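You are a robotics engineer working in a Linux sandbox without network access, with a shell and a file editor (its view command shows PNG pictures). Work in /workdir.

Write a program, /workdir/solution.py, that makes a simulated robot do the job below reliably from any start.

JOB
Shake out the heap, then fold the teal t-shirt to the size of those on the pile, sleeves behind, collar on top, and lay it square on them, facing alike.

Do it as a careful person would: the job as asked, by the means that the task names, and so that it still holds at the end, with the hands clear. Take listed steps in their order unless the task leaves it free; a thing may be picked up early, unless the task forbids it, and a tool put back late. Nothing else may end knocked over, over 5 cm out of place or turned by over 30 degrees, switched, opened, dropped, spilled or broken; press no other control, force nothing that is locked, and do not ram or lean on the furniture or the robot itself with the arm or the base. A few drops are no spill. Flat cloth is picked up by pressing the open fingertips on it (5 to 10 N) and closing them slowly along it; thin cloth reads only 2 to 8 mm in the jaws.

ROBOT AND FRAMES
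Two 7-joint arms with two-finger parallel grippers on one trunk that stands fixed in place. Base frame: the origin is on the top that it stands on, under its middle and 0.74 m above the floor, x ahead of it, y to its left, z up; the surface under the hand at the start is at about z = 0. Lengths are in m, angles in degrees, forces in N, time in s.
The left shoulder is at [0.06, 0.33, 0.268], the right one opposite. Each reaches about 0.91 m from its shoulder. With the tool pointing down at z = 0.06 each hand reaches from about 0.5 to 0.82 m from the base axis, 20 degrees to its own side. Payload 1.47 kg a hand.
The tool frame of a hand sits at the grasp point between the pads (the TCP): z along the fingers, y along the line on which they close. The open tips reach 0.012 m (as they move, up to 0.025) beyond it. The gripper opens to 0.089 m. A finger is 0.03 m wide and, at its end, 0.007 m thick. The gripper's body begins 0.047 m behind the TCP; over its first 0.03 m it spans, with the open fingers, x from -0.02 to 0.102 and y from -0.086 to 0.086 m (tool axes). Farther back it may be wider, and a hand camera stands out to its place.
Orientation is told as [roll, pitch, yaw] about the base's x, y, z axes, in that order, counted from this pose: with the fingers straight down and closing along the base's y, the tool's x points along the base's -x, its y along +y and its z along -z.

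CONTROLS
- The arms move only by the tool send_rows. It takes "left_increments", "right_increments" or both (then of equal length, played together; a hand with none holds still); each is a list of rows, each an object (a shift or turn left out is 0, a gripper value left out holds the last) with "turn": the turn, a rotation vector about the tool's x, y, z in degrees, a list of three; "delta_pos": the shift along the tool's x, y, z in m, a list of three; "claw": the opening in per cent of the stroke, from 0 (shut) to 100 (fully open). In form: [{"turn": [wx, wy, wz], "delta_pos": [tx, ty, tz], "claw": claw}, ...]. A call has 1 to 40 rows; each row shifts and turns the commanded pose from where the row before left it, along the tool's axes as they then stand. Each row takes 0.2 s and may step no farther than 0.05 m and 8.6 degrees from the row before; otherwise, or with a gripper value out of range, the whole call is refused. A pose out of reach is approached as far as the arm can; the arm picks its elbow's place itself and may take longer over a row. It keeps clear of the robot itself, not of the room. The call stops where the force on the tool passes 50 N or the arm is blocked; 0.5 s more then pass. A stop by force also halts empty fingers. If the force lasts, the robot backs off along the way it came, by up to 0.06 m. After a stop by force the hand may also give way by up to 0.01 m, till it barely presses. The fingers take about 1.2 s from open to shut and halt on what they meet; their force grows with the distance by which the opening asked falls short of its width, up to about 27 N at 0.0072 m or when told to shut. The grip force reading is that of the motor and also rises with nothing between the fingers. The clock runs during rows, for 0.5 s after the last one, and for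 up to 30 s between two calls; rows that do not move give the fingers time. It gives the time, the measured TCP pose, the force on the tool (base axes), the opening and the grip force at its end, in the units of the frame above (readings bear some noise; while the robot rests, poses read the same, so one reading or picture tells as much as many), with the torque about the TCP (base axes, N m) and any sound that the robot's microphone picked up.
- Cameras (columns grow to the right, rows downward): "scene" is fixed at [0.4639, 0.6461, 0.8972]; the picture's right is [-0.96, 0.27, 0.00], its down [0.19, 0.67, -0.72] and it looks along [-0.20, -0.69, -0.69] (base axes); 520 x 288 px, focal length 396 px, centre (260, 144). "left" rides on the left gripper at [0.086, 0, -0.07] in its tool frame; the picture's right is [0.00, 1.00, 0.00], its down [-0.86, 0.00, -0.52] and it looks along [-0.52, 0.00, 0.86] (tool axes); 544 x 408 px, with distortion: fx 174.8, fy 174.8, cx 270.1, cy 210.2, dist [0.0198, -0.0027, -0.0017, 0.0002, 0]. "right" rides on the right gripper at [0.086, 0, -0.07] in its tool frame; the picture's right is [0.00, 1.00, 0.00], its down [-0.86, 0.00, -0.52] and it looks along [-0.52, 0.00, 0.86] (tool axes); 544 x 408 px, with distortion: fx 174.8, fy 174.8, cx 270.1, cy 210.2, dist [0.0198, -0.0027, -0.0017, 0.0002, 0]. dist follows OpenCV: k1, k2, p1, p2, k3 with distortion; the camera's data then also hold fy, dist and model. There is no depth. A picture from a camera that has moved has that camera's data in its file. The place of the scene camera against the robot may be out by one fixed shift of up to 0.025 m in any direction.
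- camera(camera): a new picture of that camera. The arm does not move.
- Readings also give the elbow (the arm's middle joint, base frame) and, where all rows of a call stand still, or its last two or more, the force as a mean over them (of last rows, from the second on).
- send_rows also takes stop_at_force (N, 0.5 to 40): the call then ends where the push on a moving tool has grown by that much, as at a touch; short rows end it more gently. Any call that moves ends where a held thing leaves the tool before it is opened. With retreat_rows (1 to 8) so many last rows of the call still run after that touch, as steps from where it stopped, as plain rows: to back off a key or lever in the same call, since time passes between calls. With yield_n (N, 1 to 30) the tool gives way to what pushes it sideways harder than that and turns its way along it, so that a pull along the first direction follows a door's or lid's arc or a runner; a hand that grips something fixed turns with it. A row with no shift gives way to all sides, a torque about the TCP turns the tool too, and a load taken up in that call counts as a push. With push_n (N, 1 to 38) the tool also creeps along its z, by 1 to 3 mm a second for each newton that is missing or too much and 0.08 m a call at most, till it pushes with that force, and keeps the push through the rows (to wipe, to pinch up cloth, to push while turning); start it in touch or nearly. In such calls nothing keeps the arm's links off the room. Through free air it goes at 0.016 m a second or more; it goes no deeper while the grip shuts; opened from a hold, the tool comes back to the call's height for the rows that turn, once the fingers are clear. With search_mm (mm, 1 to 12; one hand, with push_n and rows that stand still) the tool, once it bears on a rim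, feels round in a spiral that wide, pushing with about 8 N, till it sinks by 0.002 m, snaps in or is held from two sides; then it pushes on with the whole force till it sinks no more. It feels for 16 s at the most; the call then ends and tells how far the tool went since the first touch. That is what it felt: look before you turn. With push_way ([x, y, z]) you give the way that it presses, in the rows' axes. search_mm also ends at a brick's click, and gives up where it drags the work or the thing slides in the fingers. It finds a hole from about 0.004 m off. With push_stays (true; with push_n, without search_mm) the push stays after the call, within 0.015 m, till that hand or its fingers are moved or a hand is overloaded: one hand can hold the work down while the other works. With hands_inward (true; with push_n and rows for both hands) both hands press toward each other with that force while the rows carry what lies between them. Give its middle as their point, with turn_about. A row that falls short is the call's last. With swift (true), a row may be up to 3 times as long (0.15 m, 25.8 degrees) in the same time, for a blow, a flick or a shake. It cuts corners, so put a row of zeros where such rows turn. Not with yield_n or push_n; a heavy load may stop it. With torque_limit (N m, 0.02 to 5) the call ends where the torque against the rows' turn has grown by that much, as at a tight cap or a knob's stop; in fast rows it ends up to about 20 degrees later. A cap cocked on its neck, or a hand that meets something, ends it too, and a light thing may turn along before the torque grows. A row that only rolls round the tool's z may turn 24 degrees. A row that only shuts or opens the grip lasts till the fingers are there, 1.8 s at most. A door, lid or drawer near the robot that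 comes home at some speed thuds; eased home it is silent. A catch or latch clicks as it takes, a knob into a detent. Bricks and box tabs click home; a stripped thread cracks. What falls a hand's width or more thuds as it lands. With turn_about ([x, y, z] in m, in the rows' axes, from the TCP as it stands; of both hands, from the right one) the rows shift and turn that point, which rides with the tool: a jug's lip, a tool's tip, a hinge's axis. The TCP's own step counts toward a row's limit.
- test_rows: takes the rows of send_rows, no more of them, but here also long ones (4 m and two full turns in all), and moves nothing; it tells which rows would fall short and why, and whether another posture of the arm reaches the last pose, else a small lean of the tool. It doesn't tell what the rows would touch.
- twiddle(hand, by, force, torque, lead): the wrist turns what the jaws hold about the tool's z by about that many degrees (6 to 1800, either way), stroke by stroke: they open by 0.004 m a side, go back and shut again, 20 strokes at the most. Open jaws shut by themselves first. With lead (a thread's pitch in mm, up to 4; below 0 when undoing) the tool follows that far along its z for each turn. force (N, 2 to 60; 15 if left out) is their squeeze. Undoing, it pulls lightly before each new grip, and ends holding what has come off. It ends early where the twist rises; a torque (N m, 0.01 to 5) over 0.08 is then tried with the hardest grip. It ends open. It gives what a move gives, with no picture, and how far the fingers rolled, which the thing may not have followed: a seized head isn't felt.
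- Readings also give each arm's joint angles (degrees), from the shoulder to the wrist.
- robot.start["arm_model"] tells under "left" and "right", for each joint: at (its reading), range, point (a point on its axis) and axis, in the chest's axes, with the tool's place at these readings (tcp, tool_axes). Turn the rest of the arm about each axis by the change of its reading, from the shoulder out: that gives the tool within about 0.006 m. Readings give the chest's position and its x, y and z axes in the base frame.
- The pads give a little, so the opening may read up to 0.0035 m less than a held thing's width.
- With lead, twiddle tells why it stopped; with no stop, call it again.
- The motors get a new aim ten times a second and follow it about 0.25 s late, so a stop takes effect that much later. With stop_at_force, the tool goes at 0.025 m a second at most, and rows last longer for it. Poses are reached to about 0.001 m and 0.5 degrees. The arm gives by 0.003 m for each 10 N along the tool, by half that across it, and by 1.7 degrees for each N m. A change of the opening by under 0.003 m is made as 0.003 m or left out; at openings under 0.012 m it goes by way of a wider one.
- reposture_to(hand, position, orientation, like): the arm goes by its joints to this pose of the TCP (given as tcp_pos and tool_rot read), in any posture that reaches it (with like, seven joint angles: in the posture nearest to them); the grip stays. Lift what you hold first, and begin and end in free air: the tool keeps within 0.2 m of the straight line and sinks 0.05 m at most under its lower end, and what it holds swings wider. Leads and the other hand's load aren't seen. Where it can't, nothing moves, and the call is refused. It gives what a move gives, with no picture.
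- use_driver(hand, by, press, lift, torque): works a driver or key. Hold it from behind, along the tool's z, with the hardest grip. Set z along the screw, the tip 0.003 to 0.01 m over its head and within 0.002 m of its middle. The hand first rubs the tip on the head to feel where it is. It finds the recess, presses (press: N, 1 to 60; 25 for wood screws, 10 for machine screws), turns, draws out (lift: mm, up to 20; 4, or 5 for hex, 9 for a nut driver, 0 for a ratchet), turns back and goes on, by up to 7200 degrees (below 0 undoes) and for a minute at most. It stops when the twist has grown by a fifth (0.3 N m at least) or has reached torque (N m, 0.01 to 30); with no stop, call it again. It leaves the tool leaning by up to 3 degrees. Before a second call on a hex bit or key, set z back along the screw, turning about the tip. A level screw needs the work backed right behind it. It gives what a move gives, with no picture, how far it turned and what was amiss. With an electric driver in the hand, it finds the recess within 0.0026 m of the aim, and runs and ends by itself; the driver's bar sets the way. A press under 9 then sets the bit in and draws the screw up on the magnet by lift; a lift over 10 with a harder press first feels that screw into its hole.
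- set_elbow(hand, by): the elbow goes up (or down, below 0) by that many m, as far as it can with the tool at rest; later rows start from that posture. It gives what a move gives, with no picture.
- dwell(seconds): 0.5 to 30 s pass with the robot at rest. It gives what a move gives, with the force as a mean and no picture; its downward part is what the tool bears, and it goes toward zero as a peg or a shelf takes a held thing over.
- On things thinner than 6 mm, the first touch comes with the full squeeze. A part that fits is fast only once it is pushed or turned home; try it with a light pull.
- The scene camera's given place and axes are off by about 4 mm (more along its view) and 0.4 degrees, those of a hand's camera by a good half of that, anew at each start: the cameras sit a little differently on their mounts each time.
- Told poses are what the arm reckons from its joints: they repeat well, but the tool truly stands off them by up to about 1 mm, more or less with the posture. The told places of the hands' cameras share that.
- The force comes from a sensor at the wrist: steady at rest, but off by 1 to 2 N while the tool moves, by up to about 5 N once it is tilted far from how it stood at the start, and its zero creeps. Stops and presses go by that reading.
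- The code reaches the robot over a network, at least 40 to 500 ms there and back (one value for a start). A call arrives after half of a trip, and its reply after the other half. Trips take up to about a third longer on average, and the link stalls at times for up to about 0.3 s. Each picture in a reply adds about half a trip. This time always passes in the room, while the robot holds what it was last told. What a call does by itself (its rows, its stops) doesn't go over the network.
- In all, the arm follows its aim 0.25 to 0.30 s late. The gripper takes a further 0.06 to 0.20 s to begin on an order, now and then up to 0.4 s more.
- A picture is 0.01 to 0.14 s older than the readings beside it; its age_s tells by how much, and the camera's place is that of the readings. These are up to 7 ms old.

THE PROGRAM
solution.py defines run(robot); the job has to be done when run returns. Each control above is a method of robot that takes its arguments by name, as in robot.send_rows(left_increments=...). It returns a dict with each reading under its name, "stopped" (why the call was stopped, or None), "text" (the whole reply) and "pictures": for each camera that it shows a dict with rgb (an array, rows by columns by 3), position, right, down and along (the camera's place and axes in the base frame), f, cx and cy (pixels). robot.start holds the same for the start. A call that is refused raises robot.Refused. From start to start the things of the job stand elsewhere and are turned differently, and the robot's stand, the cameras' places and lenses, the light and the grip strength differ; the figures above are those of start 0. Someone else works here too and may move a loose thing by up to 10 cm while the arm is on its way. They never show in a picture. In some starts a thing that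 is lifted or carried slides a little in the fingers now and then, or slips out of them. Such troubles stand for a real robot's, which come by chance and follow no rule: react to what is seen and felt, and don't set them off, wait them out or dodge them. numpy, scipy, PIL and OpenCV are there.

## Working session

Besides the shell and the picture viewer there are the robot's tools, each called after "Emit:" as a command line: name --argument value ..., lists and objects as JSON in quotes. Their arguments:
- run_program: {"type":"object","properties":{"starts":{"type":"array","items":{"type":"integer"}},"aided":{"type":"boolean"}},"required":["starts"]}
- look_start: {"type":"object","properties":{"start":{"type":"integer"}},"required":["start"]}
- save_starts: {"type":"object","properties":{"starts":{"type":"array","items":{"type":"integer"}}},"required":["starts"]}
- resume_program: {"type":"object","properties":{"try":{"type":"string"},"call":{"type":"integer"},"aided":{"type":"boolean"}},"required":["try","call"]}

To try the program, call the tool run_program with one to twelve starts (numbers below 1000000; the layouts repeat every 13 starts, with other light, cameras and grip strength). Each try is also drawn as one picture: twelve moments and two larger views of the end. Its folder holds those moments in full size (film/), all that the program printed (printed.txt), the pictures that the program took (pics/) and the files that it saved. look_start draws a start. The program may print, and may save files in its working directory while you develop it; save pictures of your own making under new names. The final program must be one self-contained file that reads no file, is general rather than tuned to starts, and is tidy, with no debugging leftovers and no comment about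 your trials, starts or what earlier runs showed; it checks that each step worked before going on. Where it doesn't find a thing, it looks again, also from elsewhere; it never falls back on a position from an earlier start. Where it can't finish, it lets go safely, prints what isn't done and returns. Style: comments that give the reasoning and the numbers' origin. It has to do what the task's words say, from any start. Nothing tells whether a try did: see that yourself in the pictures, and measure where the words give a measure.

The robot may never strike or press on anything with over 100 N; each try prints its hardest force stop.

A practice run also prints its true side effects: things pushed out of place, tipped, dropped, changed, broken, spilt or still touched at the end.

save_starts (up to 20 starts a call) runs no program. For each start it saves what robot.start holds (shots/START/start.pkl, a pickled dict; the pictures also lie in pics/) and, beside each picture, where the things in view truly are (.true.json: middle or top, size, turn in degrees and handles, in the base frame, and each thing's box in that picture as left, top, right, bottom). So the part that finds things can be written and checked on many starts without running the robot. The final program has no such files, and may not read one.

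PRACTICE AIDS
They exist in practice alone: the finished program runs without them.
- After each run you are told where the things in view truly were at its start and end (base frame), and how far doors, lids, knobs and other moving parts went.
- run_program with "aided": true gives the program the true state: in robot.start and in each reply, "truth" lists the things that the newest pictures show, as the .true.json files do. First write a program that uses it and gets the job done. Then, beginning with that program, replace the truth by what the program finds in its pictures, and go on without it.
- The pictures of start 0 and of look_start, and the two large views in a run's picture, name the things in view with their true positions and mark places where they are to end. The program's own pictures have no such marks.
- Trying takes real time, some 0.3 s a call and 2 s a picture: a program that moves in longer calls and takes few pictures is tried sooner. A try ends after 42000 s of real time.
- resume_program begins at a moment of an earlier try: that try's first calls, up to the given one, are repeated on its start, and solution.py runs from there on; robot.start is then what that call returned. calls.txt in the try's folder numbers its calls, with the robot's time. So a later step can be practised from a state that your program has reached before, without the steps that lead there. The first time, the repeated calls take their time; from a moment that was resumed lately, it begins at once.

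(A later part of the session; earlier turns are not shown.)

```bash
cd /workdir/dev; cat src/h_job.py
```

```text
# ---------------------------------------------------------------- the job

SIDES = {"left": -1, "right": 1}           # which way each hand lies along the table
ANY_TWIST = (0, -30, 30, -60, 60, 90)
V = dict(press=8, close=6, carry="ridge", opening=0.06, bite=0.035, taper=0.008, ease=0.015, lead=0.0, over=0.02,
         low=0.06, centre=0.2, drag=0.0, pitch=30)


def note(*args, **more):
    pass


class Worker:
    """Looking, taking and letting go: what all steps of the job are made of."""

    def __init__(self, robot):
        self.room = find_room([robot.start["pictures"][h] for h in HANDS])
        self.body = Body(robot, self.room)
        self.eyes = Eyes(self.body)
        self.misses = 0

    def spot(self, depth, run, z):
        return above(self.room.place(depth, run), z)

    def area(self, depths, runs):
        return np.array([self.room.place(d, r) for d in np.linspace(*depths, 5) for r in np.linspace(*runs, 7)])

    def look(self, areas, roam=0.09, centre=None):
        """Pictures of an area for each hand, from at most roam beside its middle (or centre)."""
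        shifts = roam * np.array([a * self.room.ahead + b * self.room.left for a in (-1, 0, 1) for b in (-1, 0, 1)])
        steps = {h: [self.eyes.viewpoints(h, points, shifts + (points.mean(0) if centre is None else centre))]
                 for h, points in areas.items()}
        self.body.begin(self.body.plan(steps, "a look"))
        return [self.eyes.shot(h) for h in areas]

    def halves(self, attempt):
        """The table's halves, to be looked at from another place at each attempt."""
        depths = [(0.1, 0.55), (0.02, 0.35), (0.25, 0.6)][attempt]
        return {"left": self.area(depths, (0.1, 0.55)), "right": self.area(depths, (0.62, 1.08))}

    def find_shirt(self, areas=None):
        """The shirt as it lies. Where it is not seen whole, the free hands look from elsewhere."""
        areas = areas or {"left": self.area((0.02, 0.45), (0.1, 0.45)), "right": self.area((0.02, 0.45), (0.35, 0.7))}
        for attempt in range(3):
            view = TopView(self.room, self.look({h: a for h, a in areas.items() if h not in self.body.holding}))
            parts = [mask for mask, wood in view.cloth_parts(self.room.pile.outside(view.xy) < 0.012) if wood < 0.2]
            areas = self.halves(attempt)
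            if parts:
                cloth = Cloth(view, parts[0])
                around = ndimage.binary_dilation(cloth.mask, iterations=3) & ~cloth.mask
                note("view", view=view, cloth=cloth, seen=view.seen[around].mean())
                if view.seen[around].mean() > (0.6 if self.body.holding else 0.96) or attempt == 2:
                    return cloth
                some = cloth.points[::len(cloth.points) // 30]
                areas = {h: some + 0.08 * (1 + attempt) * side * -self.room.left for h, side in SIDES.items()}
        raise Failure("the shirt was not found")

    def find_pile(self):
        """Measures the pile from above, searching the table for it where need be."""
        corners = self.room.pile.corners() if self.room.pile else None
        for attempt in range(3):
            if corners is None:
                view = TopView(self.room, self.look(self.halves(attempt)), 0.04)
                on_wood = [mask for mask, wood in view.cloth_parts() if wood > 0.2]
                if not on_wood:
                    continue
                corners = cv2.boxPoints(cv2.minAreaRect(view.xy[on_wood[0]].astype(np.float32)))
            try:
                self.room.pile = Pile(self.room, [self.look_down_on(corners), self.look_down_on(corners, 0.12)])
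                note("pile", pile=self.room.pile)
                return self.room.pile
            except Failure as failure:
                note("no pile", why=failure)
                corners = None
        raise Failure("the pile was not found")

    def handiest(self, point):
        """The hand that has point nearest to the middle of its reach."""
        return min(HANDS, key=lambda h: abs(np.linalg.norm(point - self.body.arms[h].base) - 0.4))

    def look_down_on(self, corners, aside=0.0):
        """A picture of a rectangle from straight above, or of its middle from a little aside."""
        middle = corners.mean(0)
        rim = np.vstack(np.linspace(corners, np.roll(corners, 1, 0), 4)) - middle
        points = middle + np.vstack([rim * scale for scale in ((0.4, 0.7) if aside else (1.1, 1.2, 1.3))])
        centre = middle + aside * unit(self.room.place(0.15, self.room.LENGTH / 2) - middle)
        return self.look({self.handiest(middle): points}, 0.025, centre)[0]

    def inset(self):
        """How far within an edge to pinch: half the opening and a little, more after a miss."""
        return 0.021 + 0.004 * (self.misses % 3)

    def take(self, plan, pinches):
        """Goes to the pinches with which plan begins, presses with 7 N and closes the fingers slowly."""
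        body = self.body
        body.begin(plan)
        body.go(plan.legs[:1], {h: p.opening for h, p in pinches.items()})
        # Four rows pass till the fingers bear on the cloth. Rows that stand still would each wait
        # for the fingers, so the hand rubs to and fro by a millimetre.
        shut = np.concatenate([np.zeros(3), np.linspace(0, 1, V["close"] + 1), np.ones(2)])
        rub = 0.0006 * (-1) ** np.arange(len(shut))
        paths = {}
        for hand, pinch in pinches.items():
            closing = pose_axes(body.aim[hand])[:2, 1]
            inward = -closing * np.sign(closing @ pinch.out)
            paths[hand] = np.tile(body.aim[hand], (len(shut), 1))
            paths[hand][:, :2] += np.outer(shut * pinch.reach, inward) + np.outer(rub, across(inward))
            body.taken_at[hand] = body.aim[hand]
        body.holding |= set(pinches)
        body.send(paths, {h: p.opening * (1 - shut) for h, p in pinches.items()}, push_n=V["press"])
        if any(body.gap(h) > 0.008 for h in pinches):
            body.grip({h: 0 for h in pinches})
        self.check_hold(Missed)
        self.misses = 0

    def check_hold(self, failure=Failure):
        # Empty jaws read 0, and a single sheet pinched double 1.6 mm.
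        for hand in self.body.holding:
            if self.body.gap(hand) < 0.0006:
                raise failure(f"the {hand} hand holds no cloth")

    def carry(self, legs, **options):
        self.body.go(legs, **options)
        self.check_hold()

    def release(self, hands=HANDS):
        """Opens the hands that hold, and draws them back out of the cloth and up."""
        body, steps = self.body, {}
        for hand in sorted(body.holding & set(hands)):
            back = body.aim[hand][:3] - 0.03 * pose_axes(body.aim[hand])[:, 2]
            ends = np.array([above(shift, z) for shift in leans(0.03, 0.06) for z in (CLEAR, CLEAR + 0.06)])
            steps[hand] = [Step([[back, above(back[:2] + end[:2], max(back[2], end[2]))] for end in ends],
                                20 * (np.linalg.norm(ends[:, :2], axis=1) - ends[:, 2]))]
        if steps:
            # Fingers that opened wide at once would shove the cloth.
            body.grip({h: min(READY, body.gap(h) + 0.018) for h in steps})
            body.holding -= set(steps)
            body.move(body.search(steps).legs)
            body.grip({h: READY for h in steps})

    def let_go(self):
        """Lowers whatever is held onto the free part of the table, and opens the hands."""
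        body = self.body
        self.release([h for h in HANDS if body.gap(h) < 0.0006])
        raised = [h for h in HANDS if h in body.holding and body.aim[h][2] > 0.12]
        for depth in (0.18, 0.28) if raised else ():
            plan = body.search({h: [through([self.spot(depth, np.clip(self.room.run(body.aim[h]), 0.2, 0.58), 0.08)],
                                            0, range(-120, 121, 60), LOW_LEANS, 0.1)] for h in raised})
            if plan.margin >= body.LEAST_MARGIN:
                body.begin(plan)
                body.move(plan.legs)
                break
        self.release()

    def first_with_room(self, options, what, enough=0.008):
        """The first of options (pairs of a label and steps) that leaves enough room, or else the
        cheapest; gives its label and plan."""
        found = []
        for label, steps in options:
            plan = self.body.search(steps)
            note("plan", what=what, margin=plan.margin, cost=plan.cost)
            if plan.margin >= enough:
                return label, plan
            if plan.margin >= self.body.LEAST_MARGIN:
                found.append((label, plan))
        if not found:
            raise Failure(f"the arms have no room for {what}")
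        return min(found, key=lambda f: f[1].cost)


class Job(Worker):
    """Shakes the shirt out, lays it flat on its face, folds it, and turns it over onto the pile.

    Each stage is given the shirt as it lies, checks that the stage before has worked, does its
    part, and returns the next stage."""

    # ---- shaking out

    def middle_run(self):
        """Where the shirt is worked on: between the arms, as far as the pile allows."""
        between = np.mean([self.room.run(arm.base) for arm in self.body.arms.values()])
        return np.clip(min(between, self.room.run(self.room.pile.corners()).min() - 0.25), 0.33, 0.47)

    def hang(self, cloth, tips):
        """The left hand lifts the shirt by one of tips, shakes it, and trails it along the table."""
        middle = self.middle_run()

        def option(tip, beyond):
            grasp, out = cloth.tip_near(tip, self.inset())
            pinch = Pinch(grasp, across(out), READY, twists=ANY_TWIST, surface=0.006)
            twists = (-90, 0, 90)
            # The shirt is 0.5 m long from corner to corner.
            top = self.spot(0.17, middle + beyond, 0.5)
            way = [[self.spot(0.17, middle, 0.42)], [top], [top - [0, 0, 0.11], top], [self.spot(0.16, middle - 0.05, 0.27)]]
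            first = above(0.7 * grasp + 0.3 * self.room.place(0.17, middle), 0.22)
            return pinch, {"left": [pinch.approach(), through([first], 0, (-50, 0, 50), HIGH_LEANS, 0.3)]
                           + [Step([part]) if len(part) == 2 else through(part, 0, twists, HIGH_LEANS, 0.2) for part in way]
                           + [through([self.spot(0.15, middle - 0.29, 0.03)], 0, twists, LOW_LEANS, 0.5)]}

        pinch, plan = self.first_with_room((option(tip, beyond) for tip in tips for beyond in (0.2, 0.14)),
                                           "lifting the shirt")
        self.take(plan, {"left": pinch})
        self.carry(plan.legs[1:4], speed=0.35)
        self.shake(plan.legs[4], 3)
        note("hung")
        self.carry(plan.legs[5:], speed=0.3)
        note("trailed")

    def shake(self, leg, times):
        """Plays a leg of two poses, there and back, swiftly and several times."""
        stopped = self.body.send({h: stroke[[0, 1] * times + [1]] for h, stroke in leg.items()}, swift=True)
        if stopped:
            raise Failure(stopped)
        self.check_hold()

    def shake_out(self, cloth):
        """Hangs the shirt from one end after another, and spreads it between the last two.

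        What trails farthest behind the hand is a sleeve or a corner of the hem. Spread between a
        sleeve and the opposite corner, the shirt shows its collar and one whole side."""
        # Tips at the wall are those that were held last time.
        tips = sorted(cloth.sharpest(), key=lambda tip: self.room.depth(tip) < 0.14)
        for _ in range(4):
            if not self.body.holding:
                self.hang(cloth, tips)
            middle = self.middle_run()
            cloth = self.find_shirt({"right": self.area((0.03, 0.3), (middle - 0.09, middle + 0.23))})
            tips = [cloth.farthest(-self.room.left)]
            # From a true end it trails 0.37 m or more.
            length = np.linalg.norm(tips[0] - self.body.aim["left"][:2])
            note("length", length=length)
            if length > 0.36:
                grasp, out = cloth.tip_near(tips[0], self.inset())
                try:
                    return self.spread({"right": Pinch(grasp, across(out), twists=ANY_TWIST, surface=0.005)}, 0.47, 0.3, TurnOver(0.29))
                except Missed:
                    self.misses += 1
                    self.release(["right"])
            else:
                tips = sorted(cloth.sharpest(), key=self.room.run, reverse=True)
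                tips = [tip for tip in cloth.sharpest() if self.room.run(tip) > self.room.run(tips[0]) - 0.05] + tips
                self.release()
        raise Failure("the shirt stays tangled")

    def spread(self, pinches, widest, hanging, lay, turns=None):
        """Both hands lift the shirt, pull it taut (widest apart at most), shake it and lay it down.

        hanging is its length below the hands; turns gives a hand a turn of its own on the way."""
        body, room, middle = self.body, self.room, self.middle_run()
        held = {h: pinches[h].point if h in pinches else body.aim[h][:2] for h in HANDS}
        width = min(widest, np.linalg.norm(held["left"] - held["right"]))
        turns = {h: wrap(heading(room.left) - heading(held["left"] - held["right"]) + (turns or {}).get(h, 0))
                 for h in HANDS}
        twists, high = (-35, 0, 35), hanging + 0.05

        def place(hand, width, depth, z):
            return self.spot(depth, middle + SIDES[hand] * width / 2, z)

        def laying(hand, width, depth):
            top = place(hand, width, depth, high)
            *ways, last = ([place(hand, width, *point) for point in stretch] for stretch in lay.way(hand, depth))
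            return ([Step([[top]]), Step([[place(hand, width, depth - 0.06, high - 0.02), top]])]
                    + [through(way, turns[hand], twists, HIGH_LEANS, 0.7) for way in ways]
                    + [through(last, turns[hand], (-20, 0, 20), LOW_LEANS, 4, lay.pitch * room.ahead)])

        def lifting(hand, depth):
            top = place(hand, width, depth, high)
            return [pinches[hand].approach() if hand in pinches else STAY,
                    through([above(0.6 * held[hand] + 0.4 * top[:2], 0.2)], 0.4 * turns[hand], twists, HIGH_LEANS, 0.3),
                    through([top], turns[hand], twists, HIGH_LEANS, 0.5)] + laying(hand, max(width, widest - 0.04), depth)

        # The hanging shirt has to stay in front of an arm that stands between the hands.
        limit = min(room.depth(arm.base) - 0.085 + (abs(room.run(arm.base) - middle) > 0.2) for arm in body.arms.values())
        depths = min(limit, lay.start) - np.array([0, 0.025, 0.055, 0.1])
        depth, plan = self.first_with_room(((d, {h: lifting(h, d) for h in HANDS}) for d in depths),
                                           "spreading the shirt", 0.005)
        self.take(plan, pinches)
        self.carry(plan.legs[1:3], speed=0.3)
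        for apart in np.arange(widest, width + 0.005, -0.03):
            plan = body.search({h: [Step([[place(h, apart, depth, high)]])] for h in HANDS})
            if plan.margin >= body.LEAST_MARGIN:
                body.move(plan.legs, speed=0.025, stop_at_force=2.5)
                break
        width = np.linalg.norm((body.aim["left"] - body.aim["right"])[:2]) - V["ease"]
        note("stretched", width=width, photos=len(pinches) == 2)
        _, plan = self.first_with_room(((w, {h: laying(h, w, depth) for h in HANDS}) for w in (width, width - 0.03)),
                                       "laying the shirt down", body.LEAST_MARGIN)
        body.go(plan.legs[:1])
        self.shake(plan.legs[1], 2)
        if V.get("photos") and len(plan.legs) > 5:
            self.carry(plan.legs[2:4], speed=lay.speed)
            note("doubling", photos=True)
            self.carry(plan.legs[4:], speed=lay.speed)
        else:
            self.carry(plan.legs[2:], speed=lay.speed)
        note("spread", photos=len(pinches) == 2, lay=type(lay).__name__)
        self.release()

    # ---- laying it flat

    def flatten(self, cloth):
        """Takes the shirt, however it lies, one step nearer to lying flat, face up.

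        Hung from one shoulder and the hem's corner below it, the shirt has no part that could
        droop, so it is laid down flat, turned over, with the held sleeve on top."""
        match = cloth.match()
        frame, side, parts = match.frame, match.side, match.parts
        note("match", cloth=cloth, match=match)
        face_up = cloth.print is not None and np.linalg.norm(frame.local(cloth.print) - [0, OUTLINE.PRINT]) < 0.05
        clear = match.score > 0.48 and parts["collar"] + parts["sleeve"] > 1.05 and cloth.print is None
        self.turnings += 1
        if not (cloth.area > 0.062 and (clear or face_up and match.score > 0.42)) or self.turnings > 5:
            self.turnings = 0
            self.shake_out(cloth)
            return self.flatten
        if face_up and min(parts["shoulder"], parts["side"], parts["hem"]) > 0.55:
            return self.fold_sides(cloth, match)
        # The shoulder is taken so far out that the sleeve does not come to cover the print.
        x, out = 0.125, side * frame.side
        corner = cloth.nearest(frame.at(side * (OUTLINE.HALF_WIDTH + 0.03), OUTLINE.LENGTH + 0.04))
        # Where the hem lies folded over on top, the fingers catch that flap, which runs mirrored.
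        crease = cloth.flap_on_top(match)
        down = frame.down if crease is None else mirrored(frame.down, crease)
        note("flap", top=crease is not None)
        at_hem = self.hand_at_hem(frame)
        self.spread({at_hem: Pinch(cloth.tip_near(corner, self.inset() - 0.003)[0], across(down), twists=(0, -20, 20, -40, 40), surface=0.005),
                     OTHER[at_hem]: self.shoulder_pinch(cloth, match, x)},
                    0.37, 0.235 + x, TurnOver(0.235 + x), {at_hem: heading(frame.down) - heading(down)})
        return self.flatten

    def hand_at_hem(self, frame):
        return "left" if frame.down @ self.room.left > 0 else "right"

    def shoulder_pinch(self, cloth, match, x):
        frame = match.frame
        edge = cloth.edge(frame.at(match.side * x, OUTLINE.top_edge(x)), -frame.down, 0.025)
        return Pinch(edge + (self.inset() + 0.003) * frame.down, frame.side, twists=(0, -15, 15))

    # ---- folding

    def fold_sides(self, cloth, match):
        """Lifts the flat shirt by both ends of the near crease, and lays it down on both its sides."""
        frame, out = match.frame, match.side * match.frame.side
        at_hem = self.hand_at_hem(frame)
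        # The creases run together a little toward the hem, which must not show at the end.
        half = {OTHER[at_hem]: self.room.pile.width / 2, at_hem: self.room.pile.width / 2 - V["taper"]}
        seam = cloth.edge(frame.at(match.side * OUTLINE.HALF_WIDTH, OUTLINE.LENGTH - 0.05), out, 0.03)
        hem = cloth.edge(seam - (OUTLINE.HALF_WIDTH - half[at_hem]) * out + 0.05 * frame.down, frame.down, 0.04)
        self.spread({at_hem: Pinch(hem - self.inset() * frame.down, out, twists=(0, -15, 15)),
                     OTHER[at_hem]: self.shoulder_pinch(cloth, match, half[OTHER[at_hem]])},
                    0.38, 0.235 + max(half.values()), DoubleBack(half))
        self.down = self.room.left * -SIDES[at_hem]
        return self.fold_hem

    def measure(self, cloth):
        """Frame, width and length of the shirt with both its sides folded."""
        middle, along, width, length = rectangle(cloth.points)
        if abs(along @ self.down) < 0.7:
            along, width, length = across(along), length, width
        self.down = along * np.sign(along @ self.down)
        note("measure", width=width, length=length, fill=cloth.area / width / length)
        return Frame(middle - self.down * length / 2, self.down), width, length

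    def fold_hem(self, cloth):
        """Folds the lower half under."""
        frame, width, length = self.measure(cloth)
        if width > 0.27 or length < 0.38 or cloth.print is None:
            return self.flatten(cloth)
        size, opening = self.room.pile.length, V["opening"]
        if V["carry"] != "ridge":
            def tuck(x):
                pinch = Pinch(frame.at(x, size + 0.005), frame.down, 0.04, twists=(0, -15, 15), surface=0.006)
                def to(back, z, weight, liked=0):
                    return through([above(pinch.point - back * frame.down, z)], 0, (0, -15, 15),
                                   pitches(frame.down, range(-45, 46, 15), (-20, 0, 20)), weight, liked * frame.down)
                return pinch, [pinch.approach(), to(0.04, 0.12, 1), to(0.19, 0.205, 1), to(0.02, 0.022, 3, -30)]
            pair = [tuck(side * (width / 2 - 0.025)) for side in (-1, 1)]
            try:
                pinches, plan = self.first_with_room((({h: t[0] for h, t in zip(HANDS, order)}, {h: t[1] for h, t in zip(HANDS, order)})
                                                      for order in (pair, pair[::-1])), "the hem", 1)
            except Failure:
                pass
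            else:
                self.take(plan, pinches)
                self.carry(plan.legs[1:3], speed=0.15)
                note("hem up", photos=True)
                self.carry(plan.legs[3:], speed=0.12)
                note("folded the hem", photos=True)
                self.release()
                return self.stack
        pile = self.find_pile()
        pinch = Pinch(frame.at(0, size + 0.005), frame.down, opening, surface=0.006)
        self.to_pile([(pinch, frame.down, size - opening / 2, 0, pile.frame.at(0, size - opening / 2), pile.frame.down)])

    # ---- onto the pile

    def stack(self, cloth):
        """Lifts the packet by one edge and lays it on the pile."""
        frame, width, length = self.measure(cloth)
        if length > 0.36:
            return self.fold_hem(cloth)
        pile, bite = self.find_pile(), V["bite"]

        def option(out, size, onward):
            """out leads from the packet's middle to the edge that is held, onward from the pile's."""
            edge = cloth.edge(frame.at(0, length / 2) + size / 2 * out, out)
            opening = bite + (0.012 if self.misses % 2 == 0 else -0.008)
            pinch = Pinch(edge + (opening / 2 - bite) * out, out, opening, one_sided=True, surface=0.012)
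            return pinch, out, size - bite, 0.5, pile.middle + (size / 2 - bite) * onward, onward

        edges = [(frame.down, length, pile.frame.down)] + [(side * frame.side, width, side * pile.frame.side) for side in (-1, 1)]
        try:
            self.to_pile([option(*e) for e in (edges[:1] if V["carry"] == "fold" else edges[1:])])
        except Failure:
            if self.body.holding:
                raise
            self.to_pile([option(*e) for e in edges])

    def to_pile(self, ways):
        top = self.room.pile.top + 0.008

        def to(points, z, turn, way, weight, liked=0):
            choices = pitches(way, range(-60, 61, 15), (-22, -10, 0, 10, 22))
            step = through([above(p, z) for p in points], turn, (0,), choices, weight, liked * way)
            return Step(step.choices, step.costs + (choices @ across(way) / 15) ** 2)

        def option(hand, pinch, out, hanging, peel, end, onward):
            turn = wrap(heading(onward) - heading(out))
            high = top + hanging + 0.035
            start, over = pinch.point - peel * hanging * out, end - (hanging + 0.01) * onward
            # The way to the pile leads round the arm's own base.
            base = self.body.arms[hand].base
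            away = np.linspace(start, over, 5)[1:-1] - base
            via = base + away * np.maximum(1, 0.25 / np.linalg.norm(away, axis=1))[:, None]
            return (hand, pinch), {hand: [
                pinch.approach(), to([pinch.point - 0.6 * peel * hanging * out], 0.5 * hanging, 0, out, 0.5),
                to([start], hanging + 0.035, 0, out, 0.5), to(via[:2], high, turn / 2, direction(heading(out) + turn / 2), 0.5),
                to([via[2], over], high, turn, onward, 0.5),
                to([end - (hanging + V["drag"]) * onward], high - 0.02, turn, onward, 0.5),
                to([end], top + 0.025, turn, onward, 3, -V["pitch"])]}

        (hand, pinch), plan = self.first_with_room((option(h, *way) for way in ways for h in HANDS), "carrying the folded shirt", 1)
        self.take(plan, {hand: pinch})
        note("packet pinched", photos=True)
        self.carry(plan.legs[1:2], speed=0.12)
        note("packet half", photos=True)
        self.carry(plan.legs[2:3], speed=0.15)
        note("packet up", photos=True)
        self.carry(plan.legs[3:5], speed=0.2, rest=3)
        note("over pile", photos=True)
        self.carry(plan.legs[5:], speed=0.1)
        note("on pile", photos=True)
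        self.release()
        note("released", photos=True)
        note("end", view=TopView(self.room, [self.look_down_on(self.room.pile.corners())], 0.06))

    def run(self):
        self.turnings = 0
        self.body.grip({h: READY for h in HANDS})
        self.find_pile()
        stage = self.flatten
        for _ in range(30):
            try:
                stage = stage(self.find_shirt())
                if stage is None:
                    return
            except Missed as failure:
                note("MISSED", why=failure)
                self.misses += 1
                self.let_go()
            except Failure as failure:
                note("FAILED", why=failure)
                self.turnings += 2
                self.let_go()
                stage = self.flatten
```

```bash
cd /workdir/dev; cat src/a_geometry.py src/b_pictures.py
```

```text
from collections import namedtuple

import numpy as np
import cv2
from scipy import ndimage
from scipy.spatial.transform import Rotation

HANDS = ("left", "right")
OTHER = {"left": "right", "right": "left"}
TOOL_DOWN = np.diag([-1.0, 1.0, -1.0])   # tool axes at roll = pitch = yaw = 0
STROKE = 0.089                           # the gripper's full opening
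READY = 0.04                             # the opening at which an empty hand is kept
TIP = 0.025                              # from the TCP to the tips of the shut fingers


class Failure(Exception):
    """A step that did not work; the text says which."""


class Missed(Failure):
    """A pinch that caught no cloth, and so has left the shirt as it was."""


def unit(v):
    v = np.asarray(v, float)
    return v / max(np.linalg.norm(v), 1e-12)


def heading(v):
    """Direction of a horizontal vector in degrees."""
    return float(np.degrees(np.arctan2(v[1], v[0])))


def direction(degrees):
    return np.array([np.cos(np.radians(degrees)), np.sin(np.radians(degrees))])


def above(xy, z):
    return np.array([xy[0], xy[1], z])


def across(v):
    """A horizontal vector turned a quarter turn to the left."""
    return np.array([-v[1], v[0]])


def mirrored(vectors, line):
    """Horizontal vectors mirrored in the line along a unit vector."""
    return 2 * np.multiply.outer(vectors @ line, line) - vectors


def wrap(degrees):
    return (degrees + 180.0) % 360.0 - 180.0


def pose(xy, z, yaw=0.0, lean=(0.0, 0.0)):
    """A hand's pose as six numbers that can be blended linearly.

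    The place is that of the fingertips, from which held cloth hangs. yaw turns the tool about
    its own axis (0: the fingers close along y and the camera is on the -x side); lean then
    swings the fingers from straight down toward that horizontal direction, by its length in
    degrees."""
    return np.array([xy[0], xy[1], z, yaw, lean[0], lean[1]], float)


def pose_axes(poses):
    """Rotation matrices of an array of poses."""
    p = np.asarray(poses, float).reshape(-1, 6)
    zero = np.zeros(len(p))
    swing = Rotation.from_rotvec(np.stack([p[:, 5], -p[:, 4], zero], 1), degrees=True)
    twist = Rotation.from_rotvec(np.stack([zero, zero, p[:, 3]], 1), degrees=True)
    return ((swing * twist).as_matrix() @ TOOL_DOWN).reshape(np.shape(poses)[:-1] + (3, 3))


def pose_from(places, axes, near_yaw=0.0):
    """The poses that have these fingertip places and rotation matrices."""
    z = axes[..., 2]
    level = np.linalg.norm(z[..., :2], axis=-1, keepdims=True)
    poses = np.concatenate([places, 0 * level, z[..., :2] / (level + 1e-12)
                            * np.degrees(np.arctan2(level, -z[..., 2:]))], -1)
    twist = pose_axes(poses).swapaxes(-1, -2) @ axes
    yaw = np.degrees(np.arctan2(twist[..., 0, 1], twist[..., 0, 0]))
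    poses[..., 3] = near_yaw + wrap(yaw - near_yaw)
    return poses


def cross(a, b):
    """np.cross over the last axis, without its overhead."""
    return a[..., [1, 2, 0]] * b[..., [2, 0, 1]] - a[..., [2, 0, 1]] * b[..., [1, 2, 0]]


def from_segment(points, a, b):
    """Distances of points from the segment between a and b."""
    a, b = np.asarray(a, points.dtype), np.asarray(b, points.dtype)
    rel, along = points - a, b - a
    rel = rel - np.clip(rel @ along / (along @ along), 0, 1)[..., None] * along
    return np.sqrt(np.einsum("...i,...i", rel, rel))


class Arm:
    """Kinematics of one arm, from robot.start["arm_model"], for many postures at once."""

    # Balls that cover the hand with its fingers READY (x, y, z in the tool frame, and radius):
    # flange with plug, body, linkage, camera with its stalk, the box opposite, and the fingers.
    HAND_BALLS = np.array([[0, 0.02, -0.160, 0.044], [0, -0.02, -0.160, 0.044],
                           [0, 0.02, -0.105, 0.038], [0, -0.02, -0.105, 0.038],
                           [0, 0.036, -0.055, 0.030], [0, -0.036, -0.055, 0.030],
                           [0.086, 0, -0.078, 0.024], [0.055, 0, -0.105, 0.018],
                           [-0.038, 0, -0.085, 0.026], [-0.038, 0, -0.115, 0.026],
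                           [0, 0, 0, 0.020]])
    # Radii for shoulder (3), upper arm (2), elbow (2), forearm (4), wrist (3) and last motor (2).
    LINK_RADII = np.array([0.06, 0.055, 0.055, 0.058, 0.058, 0.062, 0.055, 0.052, 0.05, 0.05, 0.045,
                           0.045, 0.045, 0.048, 0.045, 0.045])
    RADII = np.concatenate([LINK_RADII, HAND_BALLS[:, 3]]).astype(np.float32)
    # The robot keeps its arms farther from each other than their shells need, most at the shoulders.
    WIDE_RADII = RADII + np.repeat(np.float32([0.02, 0.008, 0]), [5, 8, 14])
    WRIST = len(LINK_RADII) - 3      # the balls from this one on move with the hand
    # Postures with the hand about 0.2 m over the table, 0.27, 0.35 and 0.45 m ahead of the base.
    RESTS = np.radians([[0, -40, 0, 158, 0, 62, 0], [0, -20, 0, 145, 0, 55, 0], [0, 0, 0, 120, 0, 60, 0]])

    def __init__(self, model, chest):
        self.at = np.radians(model["at"])
        self.limits = np.radians(model["range"])
        self.points = np.array(model["point"]) + chest
        self.axes = np.array([unit(a) for a in model["axis"]])
        self.tool = Rotation.from_matrix(np.array(model["tool_axes"]).T).as_matrix()
        self.tip = np.array(model["tcp"]) + chest + TIP * self.tool[:, 2]
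        self.skew = np.array([np.cross(np.eye(3), a) for a in self.axes])
        self.skew2 = self.skew @ self.skew
        self.base = self.points[0, :2]

    def forward(self, q):
        """Fingertips, tool axes, joint points and joint axes for postures q (n by 7, radians)."""
        turn = (q - self.at)[:, :, None, None]
        spin = np.eye(3) + np.sin(turn) * self.skew + (1 - np.cos(turn)) * self.skew2
        links = np.empty_like(spin)
        links[:, 0] = spin[:, 0]
        for i in range(1, 7):
            links[:, i] = links[:, i - 1] @ spin[:, i]
        steps = np.diff(np.vstack([self.points, self.tip]), axis=0)
        chain = self.points[0] + np.cumsum((links @ steps[:, :, None])[..., 0], axis=1)
        points = np.concatenate([np.broadcast_to(self.points[0], (len(q), 1, 3)), chain[:, :6]], 1)
        return chain[:, 6], links[:, 6] @ self.tool, points, (links @ self.axes[:, :, None])[..., 0]

    def correction(self, q, places, axes, free=1):
        """The smallest step of the free joints toward fingertip places and tool axes, by damped
        least squares, and the Jacobians it rests on."""
        tip, tool, points, joint_axes = self.forward(q)
        twist = 0.5 * cross(tool.swapaxes(1, 2), axes.swapaxes(1, 2)).sum(1)
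        error = np.concatenate([places - tip, twist], 1)
        jac = np.concatenate([cross(joint_axes, tip[:, None] - points), joint_axes], 2).swapaxes(1, 2) * free
        gram = jac @ jac.swapaxes(1, 2)
        step = jac.swapaxes(1, 2) @ np.linalg.solve(gram + 1e-4 * np.eye(6), error[..., None])
        return np.clip(step[..., 0], -0.5, 0.5), jac

    def follow(self, q, paths):
        """Postures along paths (n by steps by 6) from postures q, and how nimble each is.

        The robot's controller takes the smallest joint step for each row, so the same is done
        here. Nimbleness is about 0.1 in an easy posture and 0 in a singular one."""
        goals = pose_axes(paths)
        q = np.array(np.broadcast_to(q, (len(paths), 7)))
        postures, nimble = np.empty(paths.shape[:2] + (7,)), np.empty(paths.shape[:2])
        for k in range(paths.shape[1]):
            for _ in range(2):
                step, jac = self.correction(q, paths[:, k, :3], goals[:, k])
                q = q + step
            postures[:, k] = q
            nimble[:, k] = np.sqrt(np.abs(np.linalg.det(jac @ jac.swapaxes(1, 2))))
        return postures, nimble

    def reach(self, goals, rolls):
        """Postures for the poses goals with the third joint at rolls (radians).

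        They are led there from an easy posture that faces the goal, so elbow and wrist bend the
        usual way."""
        axes = pose_axes(goals)
        out = (goals[:, :3] - 0.15 * axes[:, :, 2])[:, :2] - self.base
        q = np.tile(self.RESTS[1], (len(goals), 1))
        q[:, 0] = self.axes[0, 2] * np.arctan2(out[:, 1], out[:, 0])
        tip, tool, _, _ = self.forward(q)
        starts = pose_from(tip, tool, goals[:, 3])
        q[:, 6] = np.sign(self.axes[6] @ self.tool[:, 2]) * np.radians(starts[:, 3] - goals[:, 3])
        starts[:, 3] = goals[:, 3]
        for share in (0.2, 0.4, 0.6, 0.8, 1, 1):
            between = starts + share * (goals - starts)
            q[:, [0, 2]] += (share * rolls - q[:, 2])[:, None] * [-1, 1]
            for _ in range(2):
                q = q + self.correction(q, between[:, :3], pose_axes(between), np.arange(7) != 2)[0]
        return np.radians(wrap(np.degrees(q)))

    def balls(self, q):
        """Centres of the balls (radii: RADII) that cover the arm in postures q (... by 7)."""
        tip, tool, p, axes = self.forward(np.reshape(q, (-1, 7)))
        tcp = tip - TIP * tool[:, :, 2]
        # The forearm lies on the fifth joint's axis, which passes beside the elbow.
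        root = p[:, 4] + axes[:, 4] * ((p[:, 3] - p[:, 4]) * axes[:, 4]).sum(1, keepdims=True)
        upper, fore = p[:, 2] - p[:, 1], p[:, 4] - root
        # The housings of shoulder, elbow and wrist bulge along their joints' axes, to mirrored
        # sides on the two arms (whose first axes point up and down).
        side = axes * self.axes[0, 2]
        links = [p[:, 1], p[:, 1] + 0.06 * side[:, 1], p[:, 1] + 0.28 * upper + 0.05 * side[:, 1],
                 p[:, 1] + 0.5 * upper, p[:, 1] + 0.78 * upper - 0.02 * side[:, 3],
                 p[:, 3], p[:, 3] - 0.055 * side[:, 3]]
        links += [root + fore * t for t in (0.12, 0.35, 0.56, 0.78)]
        links += [root + 0.76 * fore - 0.055 * side[:, 5], p[:, 4] - 0.062 * side[:, 5], p[:, 4]]
        links += [tcp - tool[:, :, 2] * back for back in (0.255, 0.20)]
        hand = tcp[:, None] + self.HAND_BALLS[:, :3] @ tool.swapaxes(1, 2)
        balls = np.concatenate([np.stack(links, 1), hand], 1).astype(np.float32)
        return balls.reshape(np.shape(q)[:-1] + (-1, 3))


class Room:
    """The table and what limits the arms around it.

    Table coordinates are (depth, run): the distance from the back edge and from the left end.
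    The sizes were measured in the cameras' pictures; where the table stands is found anew."""

    LENGTH, DEPTH = 1.19, 0.60
    SHELF_DEPTH, SHELF_HEIGHT = 0.26, 0.64
    # The post between the arms (ends and radius): its foot, its bracket, and the rod that
    # leans backward.
    POST = [([0, 0, 0], [0, 0, 0.05], 0.052), ([0.04, 0, 0.12], [-0.04, 0, 0.12], 0.04),
            ([-0.004, 0, 0.12], [-0.2, 0, 0.9], 0.025)]

    def __init__(self, corner, angle):
        self.corner = np.asarray(corner, float)      # back left corner
        self.angle = angle
        self.ahead = direction(angle)                # toward the wall
        self.left = across(self.ahead)
        self.pile = None

    def place(self, depth, run):
        return self.corner - depth * self.ahead - run * self.left

    def depth(self, points):
        return (self.corner - np.asarray(points)[..., :2]) @ self.ahead

    def run(self, points):
        return (self.corner - np.asarray(points)[..., :2]) @ self.left

    def clearance(self, balls, radii):
        """Distances of balls from the nearest of walls, shelf, post and pile."""
        depth, z = self.depth(balls), balls[..., 2]
        # The shelf's brackets slope down to 0.04 m below it at the wall.
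        out, below = depth - self.SHELF_DEPTH, self.SHELF_HEIGHT - z - np.maximum(0.04 - 0.27 * depth, 0)
        shelf = np.where((out > 0) & (below > 0), np.hypot(out, below), np.maximum(out, below))
        post = [from_segment(balls, a, b) - radius for a, b, radius in self.POST]
        pile = [self.pile.distance(balls)] if self.pile else []
        return np.minimum.reduce([depth, self.LENGTH + 0.01 - self.run(balls), shelf] + post + pile) - radii


# ---------------------------------------------------------------- pictures

def project(picture, points):
    """Pixel columns and rows of points (base frame), and which of them lie in the picture."""
    rel = (points - picture["position"]).astype(np.float32)
    axes = np.array([picture["right"], picture["down"], picture["along"]], np.float32)
    x, y, z = np.moveaxis(rel @ axes.T, -1, 0)
    ahead = z > 0.02
    x, y = x / np.maximum(z, 0.02), y / np.maximum(z, 0.02)
    # Far outside the picture the distortion polynomial would fold back, so r2 is capped.
    r2 = np.minimum(x * x + y * y, 5)
    if picture.get("dist") is not None:
        k1, k2, p1, p2, k3 = (float(k) for k in picture["dist"])
        scale = 1 + r2 * (k1 + r2 * (k2 + r2 * k3))
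        x, y = (x * scale + 2 * p1 * x * y + p2 * (r2 + 2 * x * x),
                y * scale + 2 * p2 * x * y + p1 * (r2 + 2 * y * y))
    u = picture["f"] * x + picture["cx"]
    v = picture.get("fy", picture["f"]) * y + picture["cy"]
    rows, cols = picture["rgb"].shape[:2]
    return u, v, ahead & (u >= 0) & (u <= cols - 1) & (v >= 0) & (v <= rows - 1)


def own_gripper(picture, wide_open=False):
    """The pixels of a hand camera's picture that its own gripper covers, generously."""
    mask = np.zeros(picture["rgb"].shape[:2], np.uint8)
    # Outline of the right half, in focal lengths from the picture's centre.
    fingers = ([[0, 0.66], [0.44, 0.66], [0.32, 0.38], [0.36, 0.11], [0.56, 0.11], [0.84, 0.50]] if wide_open
               else [[0, 0.04], [0.31, 0.04], [0.62, 0.50]])
    half = np.array(fingers + [[1.7, 1.0], [1.7, 1.5], [0, 1.5]])
    for side in (1, -1):
        outline = half * [side, 1] * picture["f"] + [picture["cx"], picture["cy"]]
        cv2.fillPoly(mask, [outline.astype(np.int32)], 1)
    return mask > 0


def sample(picture, image, points, hidden=None):
    """The values of image (same size as the picture) at points, and where they are valid."""
    u, v, seen = project(picture, points)
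    u, v = u.astype(np.float32), v.astype(np.float32)
    if hidden is not None:
        seen &= cv2.remap(hidden.astype(np.uint8), u, v, cv2.INTER_NEAREST) == 0
    return cv2.remap(image, u, v, cv2.INTER_LINEAR), seen


def find_room(pictures):
    """The table's place from hand cameras' pictures: the dark joint between top and wall gives
    its back edge, and the steps in brightness at its two ends give the rest."""
    views = []
    for p in pictures:
        grey = cv2.GaussianBlur(p["rgb"].astype(np.float32).mean(2), (0, 0), 1.0)
        views.append((p, np.log(grey + 5), own_gripper(p, True) | (saturation(p["rgb"]) > 0.3)))

    def levels(angle, aheads, lefts):
        a, b = np.meshgrid(aheads, lefts, indexing="ij")
        xy = a[..., None] * direction(angle) + b[..., None] * across(direction(angle))
        points = np.dstack([xy, np.zeros_like(a)])
        return [sample(p, grey, points, hidden) for p, grey, hidden in views]

    def joint(angle, aheads):
        total, count = 0, 0
        for grey, seen in levels(angle, aheads, np.arange(-0.9, 0.9, 0.02)):
            ridge = np.minimum(grey[:-10], grey[10:]) - grey[5:-5]
            ok = seen[:-10] & seen[10:] & seen[5:-5]
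            total, count = total + (np.clip(ridge, 0, 0.3) * ok).sum(1), count + ok.sum(1)
        score = total / (count + 10)
        return score.max(), angle, aheads[5 + score.argmax()]

    aheads = np.arange(0.3, 0.8, 0.004)
    _, angle, _ = max(joint(a, aheads) for a in np.arange(-25, 25.1, 1.5))
    strength, angle, back = max(joint(a, aheads) for a in angle + np.arange(-1, 1.01, 0.25))
    if strength < 0.03:
        raise Failure("the table's back edge was not found")

    lefts = np.arange(-1.3, 1.3, 0.005)
    steps = np.zeros(len(lefts))
    for grey, seen in levels(angle, back - np.arange(0.02, 0.32, 0.01), lefts):
        ok = seen[:, 4:] & seen[:, :-4]
        step = (np.minimum(np.abs(grey[:, 4:] - grey[:, :-4]), 0.15) * ok).sum(0) / (ok.sum(0) + 5)
        steps[2:-2] = np.maximum(steps[2:-2], step)
    span = int(round(Room.LENGTH / 0.005))
    both = ndimage.gaussian_filter1d(steps[span:] + steps[:-span], 1.5)
    # Both arms stand on the table, 0.33 m to either side.
    both[(lefts[span:] < 0.3) | (lefts[:-span] > -0.3)] = 0
    end = lefts[span + both.argmax()]
    return Room(back * direction(angle) + end * across(direction(angle)), angle)


def saturation(rgb):
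    rgb = cv2.blur(rgb, (3, 3)).astype(np.float32)
    return (rgb.max(2) - rgb.min(2)) / (rgb.max(2) + 10)
```

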